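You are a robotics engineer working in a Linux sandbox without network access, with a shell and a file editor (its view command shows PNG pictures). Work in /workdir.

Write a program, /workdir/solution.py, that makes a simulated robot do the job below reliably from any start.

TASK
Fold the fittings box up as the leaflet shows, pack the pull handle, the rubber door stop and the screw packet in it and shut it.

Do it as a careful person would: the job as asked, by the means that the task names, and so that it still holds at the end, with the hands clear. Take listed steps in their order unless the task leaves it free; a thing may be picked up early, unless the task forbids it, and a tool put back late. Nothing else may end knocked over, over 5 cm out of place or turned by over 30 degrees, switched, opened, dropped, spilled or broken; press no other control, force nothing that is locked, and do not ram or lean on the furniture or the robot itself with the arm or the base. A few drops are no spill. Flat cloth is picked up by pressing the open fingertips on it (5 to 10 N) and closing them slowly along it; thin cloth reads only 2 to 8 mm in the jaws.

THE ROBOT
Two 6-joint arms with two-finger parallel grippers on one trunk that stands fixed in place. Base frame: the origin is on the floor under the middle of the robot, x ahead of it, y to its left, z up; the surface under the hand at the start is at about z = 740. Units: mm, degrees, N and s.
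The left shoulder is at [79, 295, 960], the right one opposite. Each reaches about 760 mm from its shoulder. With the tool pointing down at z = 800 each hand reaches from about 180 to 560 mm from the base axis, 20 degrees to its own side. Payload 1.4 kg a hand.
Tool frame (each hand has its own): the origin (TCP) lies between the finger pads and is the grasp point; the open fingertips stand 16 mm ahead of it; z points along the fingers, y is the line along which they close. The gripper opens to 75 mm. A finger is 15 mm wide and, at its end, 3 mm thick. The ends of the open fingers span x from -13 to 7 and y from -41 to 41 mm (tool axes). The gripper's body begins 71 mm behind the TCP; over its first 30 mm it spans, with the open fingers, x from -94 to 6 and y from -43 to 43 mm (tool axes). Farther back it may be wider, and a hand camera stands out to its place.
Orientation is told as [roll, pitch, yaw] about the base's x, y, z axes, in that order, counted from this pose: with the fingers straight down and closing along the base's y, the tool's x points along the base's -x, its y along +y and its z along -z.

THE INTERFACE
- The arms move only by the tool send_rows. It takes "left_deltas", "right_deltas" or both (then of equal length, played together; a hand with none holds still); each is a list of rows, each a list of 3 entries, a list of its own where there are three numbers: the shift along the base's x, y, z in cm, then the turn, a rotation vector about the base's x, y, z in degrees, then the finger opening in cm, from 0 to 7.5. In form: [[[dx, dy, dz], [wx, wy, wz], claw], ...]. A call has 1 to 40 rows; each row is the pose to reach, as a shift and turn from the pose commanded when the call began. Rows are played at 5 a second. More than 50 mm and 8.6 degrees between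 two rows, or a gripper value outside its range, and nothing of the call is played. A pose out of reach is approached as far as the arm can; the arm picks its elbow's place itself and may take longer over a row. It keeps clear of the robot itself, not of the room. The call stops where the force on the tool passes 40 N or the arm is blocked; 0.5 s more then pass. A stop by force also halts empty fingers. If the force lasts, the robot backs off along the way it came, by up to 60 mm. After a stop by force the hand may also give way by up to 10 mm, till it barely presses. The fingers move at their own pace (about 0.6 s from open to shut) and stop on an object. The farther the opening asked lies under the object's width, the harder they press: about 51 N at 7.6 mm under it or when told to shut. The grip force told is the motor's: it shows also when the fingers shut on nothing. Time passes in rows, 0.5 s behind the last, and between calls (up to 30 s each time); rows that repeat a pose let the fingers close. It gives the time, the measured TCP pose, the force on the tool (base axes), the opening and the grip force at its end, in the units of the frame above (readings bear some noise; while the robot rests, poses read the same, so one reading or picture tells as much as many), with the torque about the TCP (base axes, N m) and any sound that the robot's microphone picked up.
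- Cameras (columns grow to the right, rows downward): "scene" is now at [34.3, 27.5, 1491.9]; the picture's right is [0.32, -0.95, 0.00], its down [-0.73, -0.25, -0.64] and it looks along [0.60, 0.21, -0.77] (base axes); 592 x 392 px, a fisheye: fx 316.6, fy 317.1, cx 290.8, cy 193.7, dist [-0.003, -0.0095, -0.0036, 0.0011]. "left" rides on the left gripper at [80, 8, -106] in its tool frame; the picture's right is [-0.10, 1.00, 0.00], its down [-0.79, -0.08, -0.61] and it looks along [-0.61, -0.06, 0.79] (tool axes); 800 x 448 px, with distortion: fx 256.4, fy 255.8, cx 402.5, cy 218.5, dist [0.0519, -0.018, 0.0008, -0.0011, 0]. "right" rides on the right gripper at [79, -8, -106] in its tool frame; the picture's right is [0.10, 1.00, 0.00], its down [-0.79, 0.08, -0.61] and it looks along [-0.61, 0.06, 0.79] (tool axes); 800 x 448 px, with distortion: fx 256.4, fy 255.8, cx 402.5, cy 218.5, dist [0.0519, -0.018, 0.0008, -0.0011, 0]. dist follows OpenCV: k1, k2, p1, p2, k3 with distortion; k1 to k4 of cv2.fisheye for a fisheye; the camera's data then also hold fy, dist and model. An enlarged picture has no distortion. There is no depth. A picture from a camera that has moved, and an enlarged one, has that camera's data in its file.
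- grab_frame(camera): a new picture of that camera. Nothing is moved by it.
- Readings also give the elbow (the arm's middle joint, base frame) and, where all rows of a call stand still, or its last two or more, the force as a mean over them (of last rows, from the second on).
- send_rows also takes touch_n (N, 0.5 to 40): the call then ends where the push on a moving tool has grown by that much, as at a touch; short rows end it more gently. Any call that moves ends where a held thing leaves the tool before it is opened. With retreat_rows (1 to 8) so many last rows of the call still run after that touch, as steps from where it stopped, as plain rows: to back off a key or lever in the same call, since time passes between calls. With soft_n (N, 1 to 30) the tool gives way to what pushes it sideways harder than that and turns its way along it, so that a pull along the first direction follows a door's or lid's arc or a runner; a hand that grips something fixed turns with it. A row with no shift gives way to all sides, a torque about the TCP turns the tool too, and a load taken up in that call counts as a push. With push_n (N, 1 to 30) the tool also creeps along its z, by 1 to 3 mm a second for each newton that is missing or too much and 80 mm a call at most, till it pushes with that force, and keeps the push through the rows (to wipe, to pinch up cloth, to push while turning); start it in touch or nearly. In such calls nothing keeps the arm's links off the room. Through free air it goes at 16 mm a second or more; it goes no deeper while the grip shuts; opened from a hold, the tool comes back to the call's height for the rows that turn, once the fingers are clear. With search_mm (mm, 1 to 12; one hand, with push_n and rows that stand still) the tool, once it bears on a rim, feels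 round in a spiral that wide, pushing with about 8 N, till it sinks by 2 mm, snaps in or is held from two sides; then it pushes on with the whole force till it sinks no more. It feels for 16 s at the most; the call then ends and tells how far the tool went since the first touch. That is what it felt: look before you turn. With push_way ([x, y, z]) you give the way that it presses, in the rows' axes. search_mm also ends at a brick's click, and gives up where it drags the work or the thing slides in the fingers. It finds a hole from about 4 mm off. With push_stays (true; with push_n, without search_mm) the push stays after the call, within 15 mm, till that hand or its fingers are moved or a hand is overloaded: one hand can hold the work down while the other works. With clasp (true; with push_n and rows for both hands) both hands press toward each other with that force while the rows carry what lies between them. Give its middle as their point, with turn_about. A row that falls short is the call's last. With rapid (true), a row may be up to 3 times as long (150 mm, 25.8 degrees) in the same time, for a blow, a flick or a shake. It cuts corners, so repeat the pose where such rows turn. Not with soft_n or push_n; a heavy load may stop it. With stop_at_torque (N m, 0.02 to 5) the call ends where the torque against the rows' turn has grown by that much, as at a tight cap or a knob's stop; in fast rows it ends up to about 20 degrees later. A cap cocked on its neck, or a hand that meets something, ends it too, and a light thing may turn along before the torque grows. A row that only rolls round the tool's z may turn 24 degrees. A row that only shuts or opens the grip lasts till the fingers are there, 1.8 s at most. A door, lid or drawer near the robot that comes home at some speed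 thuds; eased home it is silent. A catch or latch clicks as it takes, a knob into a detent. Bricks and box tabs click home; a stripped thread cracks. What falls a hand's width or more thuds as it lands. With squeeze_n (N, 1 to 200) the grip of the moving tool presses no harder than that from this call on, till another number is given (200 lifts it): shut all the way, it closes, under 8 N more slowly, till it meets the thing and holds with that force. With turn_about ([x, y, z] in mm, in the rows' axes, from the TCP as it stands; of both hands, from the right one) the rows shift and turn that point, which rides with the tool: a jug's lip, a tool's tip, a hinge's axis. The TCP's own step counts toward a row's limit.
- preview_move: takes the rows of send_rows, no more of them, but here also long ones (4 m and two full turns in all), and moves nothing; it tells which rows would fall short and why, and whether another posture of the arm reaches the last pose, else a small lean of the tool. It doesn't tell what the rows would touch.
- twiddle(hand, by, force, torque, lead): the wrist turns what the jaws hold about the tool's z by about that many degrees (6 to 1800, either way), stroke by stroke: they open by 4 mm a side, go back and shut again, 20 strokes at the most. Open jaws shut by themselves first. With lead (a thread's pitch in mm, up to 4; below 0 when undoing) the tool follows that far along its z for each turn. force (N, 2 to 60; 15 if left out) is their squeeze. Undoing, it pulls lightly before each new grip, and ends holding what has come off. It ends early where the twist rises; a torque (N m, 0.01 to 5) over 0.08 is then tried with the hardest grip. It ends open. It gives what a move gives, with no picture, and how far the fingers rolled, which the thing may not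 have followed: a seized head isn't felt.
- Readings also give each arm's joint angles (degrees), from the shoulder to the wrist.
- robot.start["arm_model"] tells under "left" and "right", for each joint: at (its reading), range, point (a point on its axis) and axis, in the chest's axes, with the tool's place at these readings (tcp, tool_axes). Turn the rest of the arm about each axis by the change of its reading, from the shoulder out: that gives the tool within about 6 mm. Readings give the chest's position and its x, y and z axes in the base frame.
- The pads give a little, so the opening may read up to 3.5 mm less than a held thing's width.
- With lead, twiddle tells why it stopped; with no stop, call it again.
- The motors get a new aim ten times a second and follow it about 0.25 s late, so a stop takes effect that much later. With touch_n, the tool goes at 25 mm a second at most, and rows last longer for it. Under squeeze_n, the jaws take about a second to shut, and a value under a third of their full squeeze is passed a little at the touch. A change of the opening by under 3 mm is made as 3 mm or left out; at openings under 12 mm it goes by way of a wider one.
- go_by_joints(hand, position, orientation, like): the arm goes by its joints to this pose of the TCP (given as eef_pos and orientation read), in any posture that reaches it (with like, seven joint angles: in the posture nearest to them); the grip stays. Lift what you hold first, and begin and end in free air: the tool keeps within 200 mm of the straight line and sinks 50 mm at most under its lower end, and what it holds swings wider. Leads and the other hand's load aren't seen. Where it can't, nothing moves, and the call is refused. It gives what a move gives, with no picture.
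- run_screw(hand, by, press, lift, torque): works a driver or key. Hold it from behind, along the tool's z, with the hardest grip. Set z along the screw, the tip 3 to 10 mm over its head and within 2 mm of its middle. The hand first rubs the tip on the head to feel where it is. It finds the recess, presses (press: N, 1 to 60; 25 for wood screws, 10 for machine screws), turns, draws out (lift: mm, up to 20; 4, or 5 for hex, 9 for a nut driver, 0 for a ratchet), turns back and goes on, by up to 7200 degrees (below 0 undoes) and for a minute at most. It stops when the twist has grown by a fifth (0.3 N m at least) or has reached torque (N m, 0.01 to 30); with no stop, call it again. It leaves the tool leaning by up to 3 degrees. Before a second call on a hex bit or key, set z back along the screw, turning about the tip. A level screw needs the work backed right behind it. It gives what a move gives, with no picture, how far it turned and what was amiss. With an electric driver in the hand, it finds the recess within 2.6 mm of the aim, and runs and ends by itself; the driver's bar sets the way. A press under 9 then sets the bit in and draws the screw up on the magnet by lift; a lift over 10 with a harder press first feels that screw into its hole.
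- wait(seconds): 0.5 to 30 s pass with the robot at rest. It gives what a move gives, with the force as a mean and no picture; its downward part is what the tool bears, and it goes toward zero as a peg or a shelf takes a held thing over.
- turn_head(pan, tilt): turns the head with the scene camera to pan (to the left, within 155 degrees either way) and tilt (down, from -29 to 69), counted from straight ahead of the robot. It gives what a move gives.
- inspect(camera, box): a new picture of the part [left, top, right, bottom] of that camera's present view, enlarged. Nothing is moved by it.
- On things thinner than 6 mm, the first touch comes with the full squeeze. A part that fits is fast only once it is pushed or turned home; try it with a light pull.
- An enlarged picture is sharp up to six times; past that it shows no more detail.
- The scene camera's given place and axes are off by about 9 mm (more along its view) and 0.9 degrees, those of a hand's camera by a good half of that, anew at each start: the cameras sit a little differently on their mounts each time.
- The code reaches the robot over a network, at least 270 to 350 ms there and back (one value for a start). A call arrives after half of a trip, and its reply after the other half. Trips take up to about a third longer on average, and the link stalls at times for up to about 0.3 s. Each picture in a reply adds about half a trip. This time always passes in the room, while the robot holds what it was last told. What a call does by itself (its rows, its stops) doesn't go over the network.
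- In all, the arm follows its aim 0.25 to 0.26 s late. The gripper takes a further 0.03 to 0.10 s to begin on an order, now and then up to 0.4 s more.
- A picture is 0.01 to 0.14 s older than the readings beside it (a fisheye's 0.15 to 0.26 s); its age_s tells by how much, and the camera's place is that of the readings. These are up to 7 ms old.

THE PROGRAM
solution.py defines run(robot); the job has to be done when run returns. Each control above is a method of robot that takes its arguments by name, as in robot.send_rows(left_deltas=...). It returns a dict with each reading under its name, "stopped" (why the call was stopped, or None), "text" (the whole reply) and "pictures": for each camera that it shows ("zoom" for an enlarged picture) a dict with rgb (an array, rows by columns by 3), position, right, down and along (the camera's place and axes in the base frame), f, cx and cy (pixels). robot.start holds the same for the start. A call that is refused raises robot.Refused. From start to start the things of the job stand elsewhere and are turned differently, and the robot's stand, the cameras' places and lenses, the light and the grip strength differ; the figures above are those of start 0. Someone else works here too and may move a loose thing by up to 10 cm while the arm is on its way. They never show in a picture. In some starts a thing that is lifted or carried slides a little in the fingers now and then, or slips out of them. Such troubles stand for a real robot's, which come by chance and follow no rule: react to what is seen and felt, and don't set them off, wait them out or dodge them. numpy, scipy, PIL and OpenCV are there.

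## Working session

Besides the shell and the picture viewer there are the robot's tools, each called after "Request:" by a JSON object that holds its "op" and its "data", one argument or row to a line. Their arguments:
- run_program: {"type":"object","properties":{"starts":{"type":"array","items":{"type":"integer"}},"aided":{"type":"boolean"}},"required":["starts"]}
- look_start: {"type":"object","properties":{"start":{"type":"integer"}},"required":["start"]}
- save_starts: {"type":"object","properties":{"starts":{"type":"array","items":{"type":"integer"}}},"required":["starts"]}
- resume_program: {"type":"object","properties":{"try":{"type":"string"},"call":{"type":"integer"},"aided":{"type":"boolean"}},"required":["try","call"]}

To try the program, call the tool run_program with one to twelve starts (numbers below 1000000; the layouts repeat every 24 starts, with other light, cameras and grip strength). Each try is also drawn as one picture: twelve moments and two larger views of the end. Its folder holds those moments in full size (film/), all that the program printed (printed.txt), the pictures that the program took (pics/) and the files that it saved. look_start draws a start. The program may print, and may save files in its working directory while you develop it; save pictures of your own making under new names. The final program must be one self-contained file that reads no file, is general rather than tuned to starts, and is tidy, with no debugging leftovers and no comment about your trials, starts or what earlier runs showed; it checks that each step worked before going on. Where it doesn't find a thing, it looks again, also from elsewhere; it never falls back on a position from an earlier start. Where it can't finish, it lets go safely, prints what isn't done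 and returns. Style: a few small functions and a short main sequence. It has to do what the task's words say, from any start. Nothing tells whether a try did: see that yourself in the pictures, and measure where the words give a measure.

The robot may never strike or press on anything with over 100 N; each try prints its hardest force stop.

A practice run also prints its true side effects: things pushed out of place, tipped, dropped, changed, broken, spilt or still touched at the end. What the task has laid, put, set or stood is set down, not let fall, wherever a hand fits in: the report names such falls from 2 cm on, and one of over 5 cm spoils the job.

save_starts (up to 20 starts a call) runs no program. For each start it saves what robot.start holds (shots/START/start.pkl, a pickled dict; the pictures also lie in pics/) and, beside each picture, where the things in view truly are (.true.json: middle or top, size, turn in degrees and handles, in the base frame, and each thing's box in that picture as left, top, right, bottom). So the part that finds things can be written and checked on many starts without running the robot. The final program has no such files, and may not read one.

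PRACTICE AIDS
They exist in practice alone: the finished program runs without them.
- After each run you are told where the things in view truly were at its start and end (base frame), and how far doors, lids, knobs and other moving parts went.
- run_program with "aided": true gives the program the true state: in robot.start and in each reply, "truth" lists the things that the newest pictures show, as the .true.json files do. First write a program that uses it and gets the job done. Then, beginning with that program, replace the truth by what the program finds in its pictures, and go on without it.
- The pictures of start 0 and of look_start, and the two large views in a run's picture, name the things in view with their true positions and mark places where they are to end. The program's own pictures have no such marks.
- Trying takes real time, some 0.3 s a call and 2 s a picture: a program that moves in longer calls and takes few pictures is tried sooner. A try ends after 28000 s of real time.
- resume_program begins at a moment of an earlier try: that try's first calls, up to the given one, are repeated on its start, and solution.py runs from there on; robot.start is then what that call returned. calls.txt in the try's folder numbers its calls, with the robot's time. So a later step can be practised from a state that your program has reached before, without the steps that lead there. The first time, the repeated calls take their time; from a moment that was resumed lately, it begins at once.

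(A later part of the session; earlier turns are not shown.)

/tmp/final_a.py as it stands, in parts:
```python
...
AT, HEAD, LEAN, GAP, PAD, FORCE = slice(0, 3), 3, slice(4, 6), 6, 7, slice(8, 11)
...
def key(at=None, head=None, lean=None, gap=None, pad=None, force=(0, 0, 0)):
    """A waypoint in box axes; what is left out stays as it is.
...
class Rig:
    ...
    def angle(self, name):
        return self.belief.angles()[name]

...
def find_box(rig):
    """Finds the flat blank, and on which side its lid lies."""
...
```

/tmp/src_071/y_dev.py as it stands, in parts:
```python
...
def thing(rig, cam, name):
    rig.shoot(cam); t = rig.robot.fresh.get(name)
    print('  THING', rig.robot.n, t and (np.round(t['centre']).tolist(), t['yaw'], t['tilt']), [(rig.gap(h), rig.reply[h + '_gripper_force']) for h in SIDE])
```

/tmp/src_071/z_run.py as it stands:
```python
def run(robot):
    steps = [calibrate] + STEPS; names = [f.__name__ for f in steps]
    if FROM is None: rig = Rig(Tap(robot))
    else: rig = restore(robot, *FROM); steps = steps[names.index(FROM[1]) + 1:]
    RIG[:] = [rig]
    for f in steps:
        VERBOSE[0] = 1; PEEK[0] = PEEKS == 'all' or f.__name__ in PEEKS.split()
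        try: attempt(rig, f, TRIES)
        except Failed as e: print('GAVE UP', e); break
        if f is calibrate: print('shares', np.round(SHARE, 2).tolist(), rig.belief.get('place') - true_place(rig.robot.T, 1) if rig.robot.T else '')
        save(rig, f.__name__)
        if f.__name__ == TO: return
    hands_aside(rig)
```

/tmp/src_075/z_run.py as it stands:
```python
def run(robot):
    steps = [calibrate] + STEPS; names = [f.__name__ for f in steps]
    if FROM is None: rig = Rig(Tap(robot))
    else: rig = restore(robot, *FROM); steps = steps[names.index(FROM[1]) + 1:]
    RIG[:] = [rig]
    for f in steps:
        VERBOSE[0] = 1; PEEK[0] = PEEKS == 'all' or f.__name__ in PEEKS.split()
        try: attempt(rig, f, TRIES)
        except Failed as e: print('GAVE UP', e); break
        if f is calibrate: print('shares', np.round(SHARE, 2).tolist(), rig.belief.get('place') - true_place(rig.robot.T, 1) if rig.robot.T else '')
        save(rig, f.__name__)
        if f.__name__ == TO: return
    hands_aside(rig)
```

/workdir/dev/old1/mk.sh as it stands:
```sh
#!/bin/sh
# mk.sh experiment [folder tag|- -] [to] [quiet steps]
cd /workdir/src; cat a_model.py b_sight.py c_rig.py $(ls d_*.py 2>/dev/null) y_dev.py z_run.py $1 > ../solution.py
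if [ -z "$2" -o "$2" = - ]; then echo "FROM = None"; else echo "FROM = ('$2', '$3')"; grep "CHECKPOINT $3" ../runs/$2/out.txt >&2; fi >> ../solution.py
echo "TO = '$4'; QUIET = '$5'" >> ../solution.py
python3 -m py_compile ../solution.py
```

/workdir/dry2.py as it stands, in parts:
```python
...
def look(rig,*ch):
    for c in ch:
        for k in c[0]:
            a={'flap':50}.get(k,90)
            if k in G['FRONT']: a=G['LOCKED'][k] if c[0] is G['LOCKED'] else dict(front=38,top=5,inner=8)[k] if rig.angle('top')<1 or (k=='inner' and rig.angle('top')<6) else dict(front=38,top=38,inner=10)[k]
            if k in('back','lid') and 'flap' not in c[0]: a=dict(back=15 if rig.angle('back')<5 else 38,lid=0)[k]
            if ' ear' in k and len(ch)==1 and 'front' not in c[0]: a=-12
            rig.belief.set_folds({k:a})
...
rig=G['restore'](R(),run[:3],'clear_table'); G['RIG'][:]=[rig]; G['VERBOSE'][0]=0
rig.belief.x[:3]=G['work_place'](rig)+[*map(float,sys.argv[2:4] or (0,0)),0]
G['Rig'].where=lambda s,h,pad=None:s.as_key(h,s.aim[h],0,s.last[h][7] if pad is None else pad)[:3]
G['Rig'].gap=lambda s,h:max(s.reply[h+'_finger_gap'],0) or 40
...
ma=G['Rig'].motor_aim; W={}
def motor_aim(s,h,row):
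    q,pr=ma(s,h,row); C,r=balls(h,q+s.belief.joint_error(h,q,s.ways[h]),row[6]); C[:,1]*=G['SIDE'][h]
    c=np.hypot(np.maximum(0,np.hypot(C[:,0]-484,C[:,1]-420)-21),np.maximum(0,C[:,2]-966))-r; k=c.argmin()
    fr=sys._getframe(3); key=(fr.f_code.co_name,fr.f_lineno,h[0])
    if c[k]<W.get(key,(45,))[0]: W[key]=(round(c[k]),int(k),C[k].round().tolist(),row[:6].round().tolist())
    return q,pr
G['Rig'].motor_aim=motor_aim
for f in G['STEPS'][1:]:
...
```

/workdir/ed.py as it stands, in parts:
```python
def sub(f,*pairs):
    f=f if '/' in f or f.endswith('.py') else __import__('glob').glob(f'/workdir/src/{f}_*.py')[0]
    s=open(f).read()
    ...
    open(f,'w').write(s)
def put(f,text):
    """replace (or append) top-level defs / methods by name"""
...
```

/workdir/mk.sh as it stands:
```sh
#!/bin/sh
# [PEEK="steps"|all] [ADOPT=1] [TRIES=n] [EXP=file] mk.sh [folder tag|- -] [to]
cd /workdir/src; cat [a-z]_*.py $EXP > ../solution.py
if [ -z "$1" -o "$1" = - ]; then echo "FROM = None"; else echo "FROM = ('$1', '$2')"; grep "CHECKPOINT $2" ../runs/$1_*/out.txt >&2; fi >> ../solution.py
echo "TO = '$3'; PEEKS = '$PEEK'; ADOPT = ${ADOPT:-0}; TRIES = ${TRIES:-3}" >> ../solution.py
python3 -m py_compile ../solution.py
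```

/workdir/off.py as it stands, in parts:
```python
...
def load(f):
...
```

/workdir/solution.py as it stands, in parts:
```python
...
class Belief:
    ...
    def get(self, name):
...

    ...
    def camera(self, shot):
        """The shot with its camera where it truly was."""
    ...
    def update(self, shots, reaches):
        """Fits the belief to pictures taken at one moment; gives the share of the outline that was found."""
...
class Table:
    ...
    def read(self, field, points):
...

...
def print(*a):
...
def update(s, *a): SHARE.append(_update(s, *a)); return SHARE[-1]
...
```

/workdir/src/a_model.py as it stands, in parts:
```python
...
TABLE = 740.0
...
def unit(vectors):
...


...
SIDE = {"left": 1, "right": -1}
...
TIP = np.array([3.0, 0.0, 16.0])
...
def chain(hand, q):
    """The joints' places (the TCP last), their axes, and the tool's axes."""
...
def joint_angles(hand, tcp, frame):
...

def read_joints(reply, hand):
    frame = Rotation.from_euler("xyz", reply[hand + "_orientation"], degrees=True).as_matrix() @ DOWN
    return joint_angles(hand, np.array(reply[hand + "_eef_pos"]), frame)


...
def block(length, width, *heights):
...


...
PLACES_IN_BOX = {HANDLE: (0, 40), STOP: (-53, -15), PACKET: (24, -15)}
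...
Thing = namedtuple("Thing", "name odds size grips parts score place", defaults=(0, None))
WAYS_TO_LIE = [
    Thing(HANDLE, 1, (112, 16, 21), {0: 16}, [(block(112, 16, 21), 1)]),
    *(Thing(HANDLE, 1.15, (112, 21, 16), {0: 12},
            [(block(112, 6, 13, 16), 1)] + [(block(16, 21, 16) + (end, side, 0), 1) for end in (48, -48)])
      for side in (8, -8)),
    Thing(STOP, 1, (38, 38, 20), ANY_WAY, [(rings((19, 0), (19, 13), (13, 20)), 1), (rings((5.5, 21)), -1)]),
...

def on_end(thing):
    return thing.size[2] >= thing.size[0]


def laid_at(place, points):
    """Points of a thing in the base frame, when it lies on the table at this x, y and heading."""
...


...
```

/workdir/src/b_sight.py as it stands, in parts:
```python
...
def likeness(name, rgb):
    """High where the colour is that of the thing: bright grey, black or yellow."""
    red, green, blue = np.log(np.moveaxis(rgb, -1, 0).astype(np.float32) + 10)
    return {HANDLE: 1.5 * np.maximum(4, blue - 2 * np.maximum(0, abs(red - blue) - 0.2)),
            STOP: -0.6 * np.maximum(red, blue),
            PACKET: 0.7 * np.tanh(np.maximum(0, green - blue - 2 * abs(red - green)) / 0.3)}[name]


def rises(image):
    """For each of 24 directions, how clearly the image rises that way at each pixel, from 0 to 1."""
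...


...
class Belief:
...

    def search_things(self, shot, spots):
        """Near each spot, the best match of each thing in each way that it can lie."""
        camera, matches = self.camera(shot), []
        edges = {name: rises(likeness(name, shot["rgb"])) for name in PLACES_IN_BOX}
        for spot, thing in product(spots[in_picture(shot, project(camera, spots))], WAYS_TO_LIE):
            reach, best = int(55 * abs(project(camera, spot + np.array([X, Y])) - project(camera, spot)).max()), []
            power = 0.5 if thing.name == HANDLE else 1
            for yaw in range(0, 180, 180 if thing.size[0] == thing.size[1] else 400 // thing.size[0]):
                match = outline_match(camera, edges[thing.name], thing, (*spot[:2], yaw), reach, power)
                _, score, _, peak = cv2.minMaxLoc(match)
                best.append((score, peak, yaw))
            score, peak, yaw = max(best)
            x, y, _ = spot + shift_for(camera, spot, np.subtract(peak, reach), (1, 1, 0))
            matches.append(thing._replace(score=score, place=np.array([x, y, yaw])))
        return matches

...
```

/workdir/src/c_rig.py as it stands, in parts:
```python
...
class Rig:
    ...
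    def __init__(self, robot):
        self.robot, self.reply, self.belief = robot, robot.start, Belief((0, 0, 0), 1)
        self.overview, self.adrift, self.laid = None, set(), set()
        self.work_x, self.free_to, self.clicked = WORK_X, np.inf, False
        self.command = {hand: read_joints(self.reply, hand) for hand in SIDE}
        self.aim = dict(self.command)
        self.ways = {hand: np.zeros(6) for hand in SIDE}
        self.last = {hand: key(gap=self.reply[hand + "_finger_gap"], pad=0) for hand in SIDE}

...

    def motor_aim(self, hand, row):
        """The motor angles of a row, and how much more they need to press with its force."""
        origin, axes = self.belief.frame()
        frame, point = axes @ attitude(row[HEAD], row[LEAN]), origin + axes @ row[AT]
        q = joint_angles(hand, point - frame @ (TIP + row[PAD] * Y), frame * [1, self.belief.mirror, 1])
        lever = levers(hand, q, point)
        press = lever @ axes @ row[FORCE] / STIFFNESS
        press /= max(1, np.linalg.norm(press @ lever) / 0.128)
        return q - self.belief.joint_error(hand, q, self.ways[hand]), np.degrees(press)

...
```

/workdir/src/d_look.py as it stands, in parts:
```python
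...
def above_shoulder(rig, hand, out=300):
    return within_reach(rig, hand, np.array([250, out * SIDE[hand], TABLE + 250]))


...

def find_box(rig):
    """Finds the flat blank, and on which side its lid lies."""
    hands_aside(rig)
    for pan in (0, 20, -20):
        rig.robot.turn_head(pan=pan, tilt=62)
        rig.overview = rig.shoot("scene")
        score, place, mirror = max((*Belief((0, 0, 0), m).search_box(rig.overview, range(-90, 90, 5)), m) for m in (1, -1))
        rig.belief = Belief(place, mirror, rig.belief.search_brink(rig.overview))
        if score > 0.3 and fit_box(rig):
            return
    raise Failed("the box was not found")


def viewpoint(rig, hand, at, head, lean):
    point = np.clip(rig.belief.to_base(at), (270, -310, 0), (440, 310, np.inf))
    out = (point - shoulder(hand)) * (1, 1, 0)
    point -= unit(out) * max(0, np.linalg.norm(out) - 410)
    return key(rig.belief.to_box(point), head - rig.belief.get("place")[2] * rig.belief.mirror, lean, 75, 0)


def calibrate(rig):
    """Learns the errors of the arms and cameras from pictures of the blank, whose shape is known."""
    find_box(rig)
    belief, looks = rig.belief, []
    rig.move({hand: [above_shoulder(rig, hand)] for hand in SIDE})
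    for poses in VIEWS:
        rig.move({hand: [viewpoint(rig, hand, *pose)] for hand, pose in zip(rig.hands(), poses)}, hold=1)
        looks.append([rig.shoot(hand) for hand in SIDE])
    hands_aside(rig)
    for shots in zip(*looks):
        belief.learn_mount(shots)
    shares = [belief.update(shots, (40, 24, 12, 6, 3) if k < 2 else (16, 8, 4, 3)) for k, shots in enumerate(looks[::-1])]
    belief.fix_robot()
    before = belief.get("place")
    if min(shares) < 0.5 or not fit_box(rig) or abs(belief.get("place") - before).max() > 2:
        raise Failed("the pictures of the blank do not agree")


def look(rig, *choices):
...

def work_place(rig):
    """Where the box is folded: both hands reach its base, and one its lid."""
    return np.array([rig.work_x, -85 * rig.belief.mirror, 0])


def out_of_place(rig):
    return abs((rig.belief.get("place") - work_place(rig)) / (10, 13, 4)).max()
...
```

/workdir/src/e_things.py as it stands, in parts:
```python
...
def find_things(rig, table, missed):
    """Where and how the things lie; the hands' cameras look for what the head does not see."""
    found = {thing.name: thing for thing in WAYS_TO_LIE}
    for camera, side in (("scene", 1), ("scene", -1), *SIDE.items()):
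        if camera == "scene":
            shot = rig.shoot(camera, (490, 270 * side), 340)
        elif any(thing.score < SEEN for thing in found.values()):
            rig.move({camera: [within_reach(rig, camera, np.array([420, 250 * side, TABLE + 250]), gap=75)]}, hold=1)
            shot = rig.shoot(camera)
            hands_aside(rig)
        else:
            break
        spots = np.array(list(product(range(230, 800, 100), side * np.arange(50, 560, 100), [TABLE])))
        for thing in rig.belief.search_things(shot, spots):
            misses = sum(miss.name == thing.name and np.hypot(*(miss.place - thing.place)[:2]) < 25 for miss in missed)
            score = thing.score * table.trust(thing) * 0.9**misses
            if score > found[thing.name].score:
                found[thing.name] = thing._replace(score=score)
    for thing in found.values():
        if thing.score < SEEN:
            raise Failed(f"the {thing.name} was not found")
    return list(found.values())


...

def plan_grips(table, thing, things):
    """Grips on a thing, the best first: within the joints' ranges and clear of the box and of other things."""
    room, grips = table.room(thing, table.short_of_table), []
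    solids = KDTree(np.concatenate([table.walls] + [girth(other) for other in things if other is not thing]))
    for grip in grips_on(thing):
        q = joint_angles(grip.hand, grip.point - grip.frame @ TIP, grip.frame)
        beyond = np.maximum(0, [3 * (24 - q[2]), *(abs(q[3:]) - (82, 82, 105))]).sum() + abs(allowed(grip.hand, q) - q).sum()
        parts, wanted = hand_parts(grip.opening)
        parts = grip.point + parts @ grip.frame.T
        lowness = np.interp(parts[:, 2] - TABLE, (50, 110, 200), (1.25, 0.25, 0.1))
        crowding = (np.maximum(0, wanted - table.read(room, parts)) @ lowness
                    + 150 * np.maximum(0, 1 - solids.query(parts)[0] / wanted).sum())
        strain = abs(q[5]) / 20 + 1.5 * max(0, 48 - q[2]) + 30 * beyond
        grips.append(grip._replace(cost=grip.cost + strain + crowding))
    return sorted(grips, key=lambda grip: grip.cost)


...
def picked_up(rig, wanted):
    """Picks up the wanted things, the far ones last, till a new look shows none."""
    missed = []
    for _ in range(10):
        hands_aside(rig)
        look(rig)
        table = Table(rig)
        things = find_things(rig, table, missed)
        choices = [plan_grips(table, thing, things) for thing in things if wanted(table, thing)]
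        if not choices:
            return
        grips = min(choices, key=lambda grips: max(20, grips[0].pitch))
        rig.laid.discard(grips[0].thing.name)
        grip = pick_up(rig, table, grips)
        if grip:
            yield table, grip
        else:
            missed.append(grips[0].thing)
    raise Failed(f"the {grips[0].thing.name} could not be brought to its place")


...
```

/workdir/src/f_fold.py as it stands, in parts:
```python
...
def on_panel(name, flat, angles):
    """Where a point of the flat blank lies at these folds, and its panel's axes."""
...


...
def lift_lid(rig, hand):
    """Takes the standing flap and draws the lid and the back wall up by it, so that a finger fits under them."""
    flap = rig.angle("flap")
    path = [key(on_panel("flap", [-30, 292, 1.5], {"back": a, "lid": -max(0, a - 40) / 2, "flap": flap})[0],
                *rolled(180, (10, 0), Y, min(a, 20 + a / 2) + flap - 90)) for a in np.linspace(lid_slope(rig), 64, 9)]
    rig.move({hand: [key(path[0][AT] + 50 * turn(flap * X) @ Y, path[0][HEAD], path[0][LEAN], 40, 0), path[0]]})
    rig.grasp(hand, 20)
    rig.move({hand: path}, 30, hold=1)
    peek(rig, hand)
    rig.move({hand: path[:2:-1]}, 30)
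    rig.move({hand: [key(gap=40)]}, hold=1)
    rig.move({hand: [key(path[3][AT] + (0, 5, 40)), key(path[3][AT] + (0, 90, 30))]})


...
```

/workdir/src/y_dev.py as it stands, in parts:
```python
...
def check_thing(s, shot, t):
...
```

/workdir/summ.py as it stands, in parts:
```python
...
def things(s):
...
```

View /workdir/m.png

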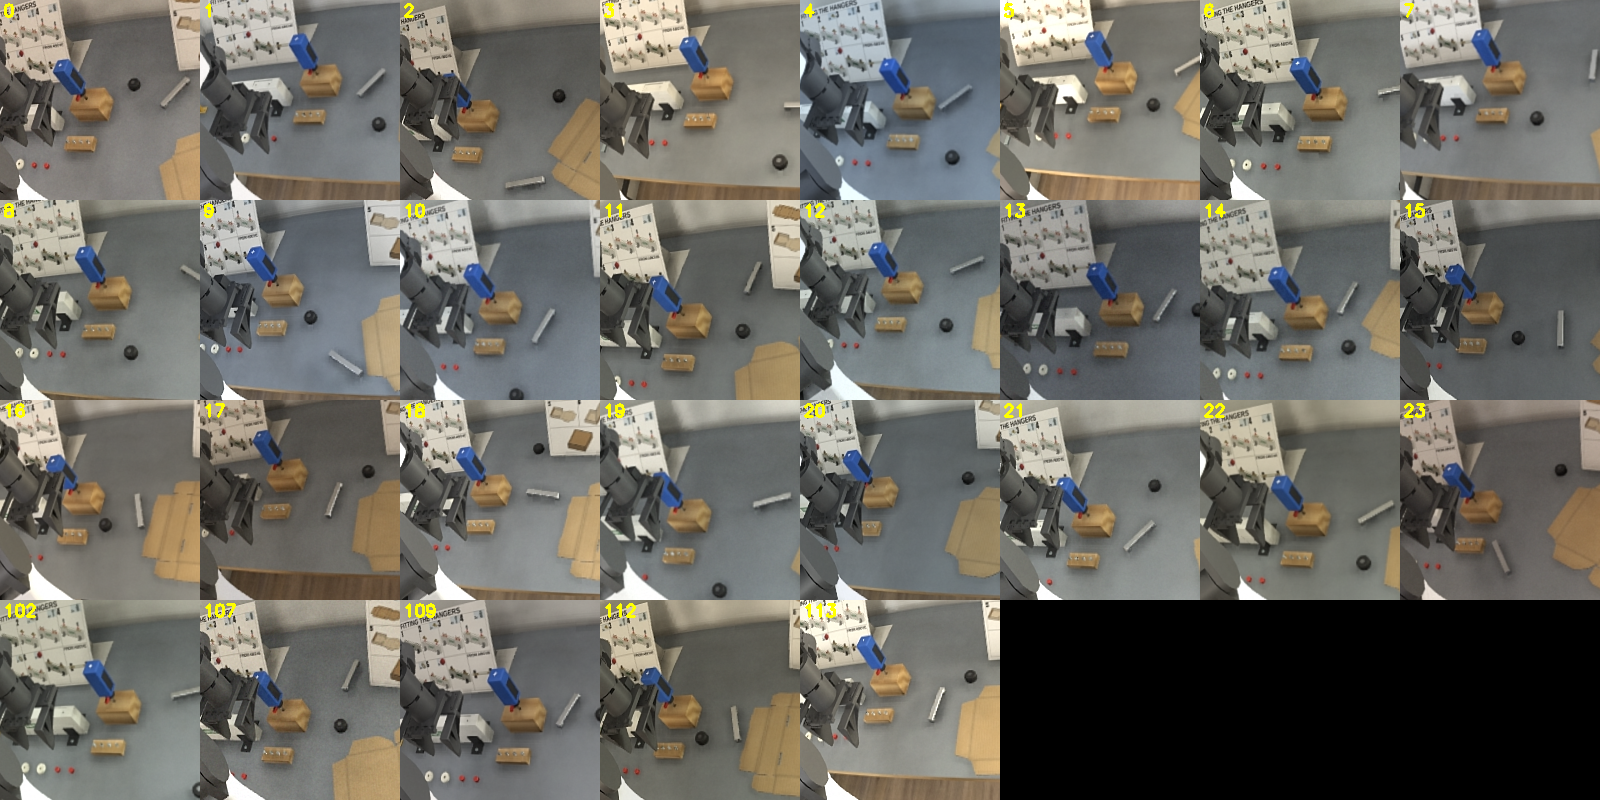

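```bash
cd /workdir; cat > sd.py <<'P'
import sys,os,pickle,glob,numpy as np,cv2
os.makedirs('/tmp/dry_start0',exist_ok=True); os.chdir('/tmp/dry_start0')
G={'__name__':'sol'}; exec(open('/workdir/solution.py').read(),G)
D={}
for d in sorted(glob.glob('/workdir/runs/0[78]*_start*')):
    if os.path.exists(d+'/ck_calibrate.pkl'): D[int(d.split('start')[1])]=d
for k,d in sorted(D.items()):
    rd,b,n=pickle.load(open(d+'/ck_calibrate.pkl','rb')); B=G['Belief']([0,0,0],1); B.__dict__.update(b)
    S=[pickle.load(open(f,'rb')) for f in sorted(glob.glob(d+'/shots/*.pkl'))[:22]]
    T={}
    for s in S[::-1]: T.update(s['T'])
    if 'electric cross screwdriver' not in T: continue
    t=T['electric cross screwdriver']; off=B.get('place')[:2]-T['fittings box']['centre'][:2]
    shot=rd['overview']; cam=B.camera(shot)
    r,g,bl=np.log(np.moveaxis(cv2.GaussianBlur(shot['rgb'],(0,0),1),-1,0).astype(np.float32)+10)
    blue=bl-r; m=blue>np.median(blue)+0.55
    c,l,st,ce=cv2.connectedComponentsWithStats(m.astype(np.uint8)); j=1+st[1:,4].argmax()
    p=np.array([480,480,905.]); p+=G['shift_for'](cam,p,ce[j]-G['project'](cam,p),(1,1,0))
    print(k,t['centre'][:2],'off',off.round(),'err',(p[:2]-t['centre'][:2]-off).round(),sorted(st[1:,4].tolist())[-2:],end=' | ' )
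print(t, T['tool block'])
P
python3 sd.py | sed 's/\.0//g; s/\. / /g; s/\.\]/]/g' | tr -s ' '
```

```text
0 [484, 520] off [ 4 -2] err [ 8 17] [533] | 1 [584, 470] off [-0 2] err [ 2 15] [494] | 2 [434, 570] off [ 6 -1] err [-29 -37] [17, 123] | 3 [584, 470] off [2 1] err [15 12] [496] | 4 [484, 470] off [7 1] err [ 9 11] [521] | 5 [584, 470] off [11 -1] err [-1 12] [499] | 6 [484, 420] off [-5 2] err [ 7 14] [563] | 7 [584, 470] off [-1 -1] err [13 15] [518] | 8 [534, 470] off [-8 0] err [ 2 14] [539] | 9 [534, 570] off [ 9 -2] err [13 17] [484] | 10 [484, 520] off [-9 1] err [12 13] [508] | 11 [434, 520] off [ 2 -4] err [10 10] [537] | 12 [534, 520] off [-6 1] err [ 2 15] [479] | 13 [484, 420] off [-2 -4] err [15 7] [569] | 14 [484, 470] off [13 -4] err [10 13] [557] | 15 [484, 570] off [ 4 10] err [-7 17] [400] | 16 [484, 570] off [-6 1] err [30 45] [101, 217] | 17 [584, 570] off [2 8] err [-6 19] [464] | 18 [534, 570] off [-10 -1] err [ 8 13] [460] | 19 [434, 520] off [1 7] err [-36 2] [344] | 20 [534, 620] off [ 2 -6] err [10 15] [436] | 21 [434, 520] off [ 4 -6] err [21 5] [449] | 22 [434, 470] off [-4 -1] err [ 6 15] [548] | 23 [484, 570] off [-4 -1] err [15 16] [430] | 102 [484, 420] off [-5 2] err [ 5 13] [574] | 109 [484, 420] off [-2 -4] err [15 9] [598] | 112 [484, 570] off [-7 3] err [ 3 14] [407] | {'name': 'electric cross screwdriver', 'centre': [484, 570, 899], 'size': [42, 42, 134], 'yaw': -90, 'tilt': 0, 'foot_top_z': [832, 966]} {'name': 'tool block', 'centre': [485, 570, 775], 'size': [105, 70, 70], 'yaw': -90, 'tilt': 0, 'foot_top_z': [740, 810]}
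```

```bash
cd /workdir; python3 - <<'P'
from ed import *
sub('sd.py',"p=np.array([480,480,905.])","p=np.array([480,480,920.])",
"""    print(k,t['centre'][:2],'off',off.round(),'err',(p[:2]-t['centre'][:2]-off).round(),sorted(st[1:,4].tolist())[-2:],end=' | ' )""",
"""    G['likeness']=lambda n,rgb:0.7*np.tanh(np.maximum(0,np.log((rgb[...,2]+10.)/(rgb[...,0]+10.)).astype(np.float32)-0.4)/0.4)
    th=G['Thing']('sd',1,(42,42,226),{},[(G['block'](40,40,132,226),1)],0,np.array([*p[:2],0]))
    r=B.check_thing(shot,th)
    print(k,(p[:2]-t['centre'][:2]-off).round(),(r.place[:2]-t['centre'][:2]-off).round(),'%.2f'%r.score,end=' | ' )""")
P
python3 sd.py | sed 's/\. / /g; s/\.\]/]/g' | tr -s ' ' | cut -c1-1100
```

```text
0 [-5 3] [-5 -5] 0.71 | 1 [-13 2] [-13 -1] 0.72 | 2 [-39 -51] [ -3 -11] 0.32 | 3 [-0 -1] [-1 -4] 0.65 | 4 [-4 -2] [-4 -8] 0.85 | 5 [-15 -1] [-12 -3] 0.67 | 6 [-5 3] [-9 -5] 0.72 | 7 [-2 1] [-2 -2] 0.70 | 8 [-12 1] [-13 -6] 0.70 | 9 [-1 1] [-2 -7] 0.79 | 10 [-1 -1] [-1 -8] 0.78 | 11 [-2 -4] [-2 -8] 0.64 | 12 [-12 1] [-12 -3] 0.75 | 13 [ 3 -4] [ 2 -10] 0.76 | 14 [-2 0] [-3 -6] 0.75 | 15 [-19 2] [-22 -8] 0.62 | 16 [17 28] [-13 -9] 0.48 | 17 [-21 2] [-18 -0] 0.64 | 18 [-6 -2] [ -6 -10] 0.72 | 19 [-46 -12] [-37 -1] 0.54 | 20 [-4 -1] [-1 -3] 0.76 | 21 [ 9 -8] [ 9 -8] 0.61 | 22 [-4 2] [-5 -4] 0.72 | 23 [ 2 -0] [-2 -9] 0.55 | 102 [-8 1] [-8 -5] 0.72 | 109 [ 2 -2] [-1 -9] 0.74 | 112 [-10 -2] [-14 -7] 0.55 | {'name': 'electric cross screwdriver', 'centre': [484.0, 570.0, 899.0], 'size': [42.0, 42.0, 134.0], 'yaw': -90.0, 'tilt': 0, 'foot_top_z': [832.0, 966.0]} {'name': 'tool block', 'centre': [485.0, 570.0, 775.0], 'size': [105.0, 70.0, 70.0], 'yaw': -90.0, 'tilt': 0, 'foot_top_z': [740.0, 810.0]}
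```

```bash
cd /workdir; cp -r src /tmp/src_081; python3 - <<'P'
from ed import *
sub('a','''def read_joints(reply, hand):''','''def bulk(hand, q):
    """Middles and radii of balls that cover the gripper, its camera and the wrist."""
    points, axes, frame = chain(hand, q)
    on_tool = points[-1] + [[-80, -48, -80], [-80, 48, -80], [-80, 0, -75], [80, 0, -115], [0, 0, -45]] @ frame.T
    return np.r_[on_tool, [points[4] - 65 * axes[4], points[4], points[3]]], np.array([27, 27, 27, 25, 60, 35, 55, 65])


def read_joints(reply, hand):''',
'''

def on_end(thing):''','''DRIVER = Thing("screwdriver", 1, (42, 42, 226), {}, [(block(42, 42, 120, 226), 1)])


def on_end(thing):''')
sub('b','bright grey, black or yellow','bright grey, black, yellow or blue',
'''abs(red - green)) / 0.3)}[name]''','''abs(red - green)) / 0.3),
            DRIVER.name: 0.7 * np.tanh(np.maximum(0, blue - red - 0.4) / 0.4)}[name]''',
'def search_things(self, shot, spots):','def search_things(self, shot, spots, things):',
'''{name: rises(likeness(name, shot["rgb"])) for name in PLACES_IN_BOX}''','''{name: rises(likeness(name, shot["rgb"])) for name in {thing.name for thing in things}}''',
'spots))], WAYS_TO_LIE):','spots))], things):',
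'the best match of each thing in each way that it can lie.','the best match of each of these things.')
sub('e','search_things(shot, spots)','search_things(shot, spots, WAYS_TO_LIE)',
'def plan_grips(table, thing, things):','def plan_grips(rig, table, thing, things):',
'plan_grips(table, thing, things) for','plan_grips(rig, table, thing, things) for',
'''solids.query(parts)[0] / wanted).sum())''','''solids.query(parts)[0] / wanted).sum()
                    + 3 * np.linalg.norm(rig.berth(grip.hand, q, 50)))''')
sub('c','self.overview, self.adrift, self.laid = None, set(), set()','self.overview, self.driver, self.adrift, self.laid = None, None, set(), set()',
'''    def motor_aim(self, hand, row):''','''    def berth(self, hand, q, margin):
        """The shift that keeps an arm so far from the screwdriver."""
        if self.driver is None:
            return np.zeros(3)
        (middles, radii), (_, width, height) = bulk(hand, q), DRIVER.size
        away = middles - laid_at(self.driver.place, np.minimum(middles[:, 2:] - TABLE, height - width / 4) * Z)
        lack = np.maximum(0, radii + width / 2 + margin - np.linalg.norm(away, axis=1))
        return unit(lack @ unit(away)) * lack.max()

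    def motor_aim(self, hand, row):''',
'''        q = joint_angles(hand, point - frame @ (TIP + row[PAD] * Y), frame * [1, self.belief.mirror, 1])
''','''        tcp, frame = point - frame @ (TIP + row[PAD] * Y), frame * [1, self.belief.mirror, 1]
        q = joint_angles(hand, tcp + self.berth(hand, joint_angles(hand, tcp, frame), 22), frame)
''')
sub('d','''np.array([250, out * SIDE[hand], TABLE + 250])''','''np.array([310 - out / 5, out * SIDE[hand], TABLE + 250])''',
'''def viewpoint(''','''def find_driver(rig):
    """Finds the screwdriver of the job next to this one, which stands on its block as high as the wrists."""
    spots = np.array(list(product(range(350, 700, 75), range(-675, 700, 75), [TABLE])))
    best = max(rig.belief.search_things(rig.overview, spots, [DRIVER]), key=lambda match: match.score)
    rig.driver = best if best.score > 0.3 else None


def viewpoint(''',
'''    find_box(rig)
    belief, looks''','''    find_box(rig)
    find_driver(rig)
    belief, looks''',
'''do not agree")
''','''do not agree")
    find_driver(rig)
''')
s=open('sd.py').read()
s=s[:s.index("    shot=rd['overview']")]+"""    import types,time; rig=types.SimpleNamespace(belief=B,overview=rd['overview']); t0=time.time(); M=[]; st=B.search_things; B.search_things=lambda *a:M.extend(st(*a)) or M; G['find_driver'](rig); r=rig.driver
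    print(k,r and ((r.place[:2]-t['centre'][:2]-off).round().astype(int).tolist(),round(r.score,2),round(max(m.score for m in M if np.linalg.norm(m.place-r.place)>120),2)),end=' | ')
print(time.time()-t0)
"""
open('sd.py','w').write(s)
s=open('dry2.py').read()
a=s.index("def motor_aim(s,h,row):"); b=s.index("G['Rig'].motor_aim=motor_aim")
s=s[:a]+"""be=G['Rig'].berth; LB=[0]
def berth(s,*a): LB[0]=be(s,*a); return LB[0]
G['Rig'].berth=berth
rig.driver=G['DRIVER']._replace(place=np.array([float(os.environ.get('SX',480)),float(os.environ.get('SY',418)),0]))
def motor_aim(s,h,row):
    r=ma(s,h,row); c=np.linalg.norm(LB[0]); fr=sys._getframe(3); key=(fr.f_code.co_name,fr.f_lineno,h[0],fr.f_back.f_back.f_code.co_name)
    if c>W.get(key,(1,))[0]: W[key]=(round(c),(LB[0]@s.belief.frame()[1]).round().astype(int).tolist(),row[:6].round().astype(int).tolist(),key[3])
    return r
"""+s[b:]
s=s.replace("{'flap':50}","{'flap':float(os.environ.get('FLAP',50))}").replace("dict(front=38,top=5,inner=8)","dict(front=float(os.environ.get('WALL',38)),top=5,inner=8)")
open('dry3.py','w').write(s)
P
./mk.sh - -; python3 sd.py; python3 dry3.py 083_start109 0 12;  FLAP=41 python3 dry3.py 083_start102 0 5; grep -ho "saw front=[0-9]*[^f]*" runs/07[789]*/out.txt runs/083*/out.txt | grep -v "front=90" | sed 's/([0-9]*)//g; s/saw //; s/[a-z]*=//g' | sort | uniq | tr '\n' ';'
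```

```text
0 ([-2, 3], 0.67, 0.08) | 1 ([-3, 2], 0.72, 0.02) | 2 ([2, -7], 0.34, 0.11) | 3 ([8, 2], 0.68, 0.04) | 4 ([-2, 1], 0.83, 0.04) | 5 ([-4, 6], 0.66, 0.04) | 6 ([-1, 1], 0.72, 0.04) | 7 ([7, 7], 0.74, 0.06) | 8 ([-7, 4], 0.75, 0.0) | 9 ([3, 2], 0.83, 0.04) | 10 ([3, 1], 0.77, 0.05) | 11 ([5, -4], 0.61, 0.05) | 12 ([-8, 8], 0.76, 0.04) | 13 ([9, -6], 0.78, 0.05) | 14 ([1, 1], 0.67, 0.04) | 15 ([-21, 0], 0.64, 0.13) | 16 ([-8, 2], 0.52, 0.14) | 17 ([-12, 5], 0.63, 0.06) | 18 ([-2, 0], 0.73, 0.0) | 19 ([-29, 7], 0.58, 0.05) | 20 ([4, 4], 0.77, 0.04) | 21 ([12, 1], 0.62, 0.06) | 22 ([-2, 0], 0.59, 0.01) | 23 ([4, -3], 0.57, 0.09) | 102 ([-4, 0], 0.71, 0.04) | 109 ([6, -6], 0.74, 0.04) | 112 ([-10, 3], 0.58, 0.15) | 0.14887213706970215
32 21 9 ;36 14 6 ;36 21 9 ;40 14 6 ;40 35 15 ;44 28 12 ;44 35 15 ;48 28 12 ;Traceback (most recent call last):
  File "/workdir/dry3.py", line 56, in <module>
    else: G['hands_aside'](rig)
          ~~~~~~~~~~~~~~~~^^^^^
  File "<string>", line 861, in hands_aside
  File "<string>", line 1715, in move
  File "<string>", line 726, in move
  File "/workdir/dry3.py", line 48, in motor_aim
    r=ma(s,h,row); c=np.linalg.norm(LB[0]); fr=sys._getframe(3); key=(fr.f_code.co_name,fr.f_lineno,h[0],fr.f_back.f_back.f_code.co_name)
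                                                                                                         ^^^^^^^^^^^^^^^^^^^^^^^
AttributeError: 'NoneType' object has no attribute 'f_code'
Traceback (most recent call last):
  File "/workdir/dry3.py", line 56, in <module>
    else: G['hands_aside'](rig)
          ~~~~~~~~~~~~~~~~^^^^^
  File "<string>", line 861, in hands_aside
  File "<string>", line 1715, in move
  File "<string>", line 726, in move
  File "/workdir/dry3.py", line 48, in motor_aim
    r=ma(s,h,row); c=np.linalg.norm(LB[0]); fr=sys._getframe(3); key=(fr.f_code.co_name,fr.f_lineno,h[0],fr.f_back.f_back.f_code.co_name)
                                                                                                         ^^^^^^^^^^^^^^^^^^^^^^^
AttributeError: 'NoneType' object has no attribute 'f_code'
```

```bash
cd /workdir; sed -i "s/fr.f_back.f_back.f_code.co_name/getattr(fr.f_back.f_back,'f_code',fr.f_code).co_name/; s/top=5,inner=8/top=14,inner=6/; s/rig.angle('top')<6)/rig.angle('top')<15)/; s/dict(front=38,top=38,inner=10)/dict(front=44,top=32,inner=14)/" dry3.py; sed -i 's/best.score > 0.3/best.score > 0.25/' src/d_look.py; ./mk.sh - -; WALL=36 python3 dry3.py 083_start109 0 12;  FLAP=41 python3 dry3.py 083_start102 0 5; echo shifted;  WALL=36 python3 dry3.py 083_start109 0 -18;  FLAP=41 python3 dry3.py 083_start102 0 -25;
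```

```text
('withdraw', 830) 20 [-14, 14, 0] [0, -205, 115, 92, 0, 0] let_go
('swing_ear', 1337) 4 [-1, 3, 0] [99, -139, 97, 270, 0, 23] fold_front_ears
('swing_ear', 1338) 4 [1, 4, 0] [108, -117, 11, 270, -13, 36] fold_front_ears
('pinch_ear', 1347) 6 [-1, 6, 0] [78, -127, 78, 270, 3, 32] fold_front_ears
('bend', 1284) 27 [-16, 23, 0] [-20, -188, 2, 177, 11, 35] fold_front
('bend', 1285) 9 [-4, 8, 0] [-20, -170, 2, 177, 11, 35] fold_front
('crease_top', 1407) 12 [-5, 9, 7] [-18, -158, 93, 177, 11, 34] attempt
('withdraw', 830) 1 [0, 1, 0] [0, -205, 115, 180, 0, 0] crease_top
('withdraw', 830) 2 [0, 2, 0] [0, -205, 115, 180, 0, 0] tuck_front
('bear_on_front', 1472) 6 [-2, 5, 0] [0, -179, 115, 165, 0, 8] attempt
('bear_on_front', 1472) 13 [-8, 10, 4] [-26, -106, 135, 105, 0, 41] shut
('bring_lid_over', 1586) 13 [-7, 11, 0] [-30, -115, 85, 114, 0, 35] attempt
('withdraw', 830) 39 [-5, 38, 0] [0, -205, 115, 180, 0, 0] shut
['CLOSE 196 19']
('lift_lid', 1509) 35 [-33, -13, 0] [-30, 324, 50, 185, 11, -48] attempt
('lift_lid', 1511) 6 [-3, -5, 0] [-30, 286, 17, 185, 11, -48] attempt
('raise_back', 1538) 14 [-11, -7, 0] [-75, 306, 17, 180, 0, -52] <module>
('raise_back', 1539) 2 [-2, -1, 0] [-79, 292, 16, 180, 0, -52] <module>
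('bring_lid_over', 1583) 18 [-13, -13, 0] [-65, 304, 73, 180, 0, -49] attempt
['CLOSE 215 12']
shifted
('withdraw', 830) 9 [-1, 9, 0] [0, -205, 115, 180, 0, 0] shut
['CLOSE 196 18']
('lift_lid', 1509) 14 [-8, -11, 0] [-30, 324, 50, 185, 11, -48] attempt
['CLOSE 215 13']
```

```bash
cd /workdir; python3 - <<'P'
from ed import *
put('d','''
def work_place(rig):
    """Where the box is folded: both hands reach its base, and one its lid, with room left beside the screwdriver."""
    beside = rig.driver.place[1] if rig.driver else np.inf
    return np.array([rig.work_x, -85 * rig.belief.mirror - np.sign(beside) * np.interp(abs(beside), (420, 500), (30, 0)), 0])
''')
sub('f','''    flap = rig.angle("flap")
    path = [key(on_panel("flap\"''','''    flap = max(rig.angle("flap"), 50)
    path = [key(on_panel("flap\"''')
P
./mk.sh - -; WALL=36 python3 dry3.py 083_start109 0 12;  FLAP=41 python3 dry3.py 083_start102 0 8; echo 22; SX=432 SY=470 python3 dry3.py 083_start102 0 8;  SX=432 SY=470 python3 dry3.py 083_start109 0 12; echo far; python3 dry3.py 083_start102 8 -20 | tail -1;  python3 dry3.py 083_start109 8 -13 | tail -1; python3 dry3.py 083_start102 -8 -20 | tail -1;  python3 dry3.py 083_start109 -8 -13 | tail -1
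```

```text
('withdraw', 830) 20 [-14, 14, 0] [0, -205, 115, 92, 0, 0] let_go
('swing_ear', 1338) 4 [-1, 3, 0] [99, -139, 97, 270, 0, 23] fold_front_ears
('swing_ear', 1339) 4 [1, 4, 0] [108, -117, 11, 270, -13, 36] fold_front_ears
('pinch_ear', 1348) 6 [-1, 6, 0] [78, -127, 78, 270, 3, 32] fold_front_ears
('bend', 1285) 27 [-16, 23, 0] [-20, -188, 2, 177, 11, 35] fold_front
('bend', 1286) 9 [-4, 8, 0] [-20, -170, 2, 177, 11, 35] fold_front
('crease_top', 1408) 12 [-5, 9, 7] [-18, -158, 93, 177, 11, 34] attempt
('withdraw', 830) 1 [0, 1, 0] [0, -205, 115, 180, 0, 0] crease_top
('withdraw', 830) 2 [0, 2, 0] [0, -205, 115, 180, 0, 0] tuck_front
('bear_on_front', 1473) 6 [-2, 5, 0] [0, -179, 115, 165, 0, 8] attempt
('bear_on_front', 1473) 13 [-8, 10, 4] [-26, -106, 135, 105, 0, 41] shut
('bring_lid_over', 1587) 13 [-7, 11, 0] [-30, -115, 85, 114, 0, 35] attempt
('withdraw', 830) 39 [-5, 38, 0] [0, -205, 115, 180, 0, 0] shut
['CLOSE 196 19']
('lift_lid', 1510) 17 [-11, -13, 0] [-30, 315, 57, 184, 11, -40] attempt
('raise_back', 1539) 15 [-13, -7, 0] [-75, 305, 16, 180, 0, -52] <module>
('raise_back', 1540) 3 [-2, -3, 0] [-64, 279, 15, 180, 0, -52] <module>
('bring_lid_over', 1584) 20 [-16, -13, 1] [-65, 300, 65, 180, 0, -52] attempt
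['CLOSE 215 11']
22
('raise_back', 1539) 4 [-2, -4, 0] [-75, 305, 16, 180, 0, -52] <module>
['CLOSE 215 11']
['CLOSE 196 19']
far
['CLOSE 215 12']
['CLIP 63 left [-29.5 60.4 74.2 87.2 28.4 65.7]', 'CLOSE 196 17']
['CLOSE 215 14']
['CLOSE 121 25', 'CLOSE 196 19']
```

```bash
cd /workdir; python3 - <<'P'
s=open('dry3.py').read()
l=[x for x in s.split('\n') if x.startswith('rig.driver=')][0]
s=s.replace(l+'\n','').replace("rig.belief.x[:3]=",l+"\nrig.belief.x[:3]=")
open('dry3.py','w').write(s)
P
WALL=36 python3 dry3.py 083_start109 0 15;  FLAP=41 python3 dry3.py 083_start102 0 10; echo far; for a in "102 8 -20" "109 8 -13" "102 -8 -20" "109 -8 -13" "109 0 0"; do python3 dry3.py 083_start$a | tail -1; done
```

```text
('withdraw', 830) 12 [-1, 12, 0] [0, -205, 115, 180, 0, 0] shut
['CLOSE 196 18']
['CLOSE 215 13']
far
['CLIP 184 left [-37.4 72.7 49.2 88.2 -34.4 -46.2]', 'CLOSE 215 14']
['CLIP 63 left [-32.8 64.2 67.3 87.8 30.2 63.2]', 'CLIP 194 left [-35.6 56.3 51.7 87.8 -16.4 -39.9]', 'CLOSE 196 17']
['CLOSE 215 16']
['CLOSE 121 23', 'CLOSE 196 19']
['CLIP 63 left [-32. 60.5 73.8 86.6 30.1 63.5]', 'CLOSE 121 25', 'CLOSE 196 18']
```

```bash
cd /workdir; sed -i 's/(420, 500), (30, 0))/(420, 490), (25, 0))/' src/d_look.py; ADOPT=0 PEEK="" TRIES=3 ./mk.sh - -; WALL=36 python3 dry3.py 083_start109 0 15;  FLAP=41 python3 dry3.py 083_start102 0 10
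```

```text
('bend', 1285) 4 [-2, 4, 0] [-20, -188, 2, 177, 11, 35] fold_front
('withdraw', 830) 3 [-1, 2, 0] [0, -205, 115, 92, 0, 0] let_go
('withdraw', 830) 17 [-1, 17, 0] [0, -205, 115, 180, 0, 0] shut
['CLOSE 196 18']
['CLOSE 215 13']
```

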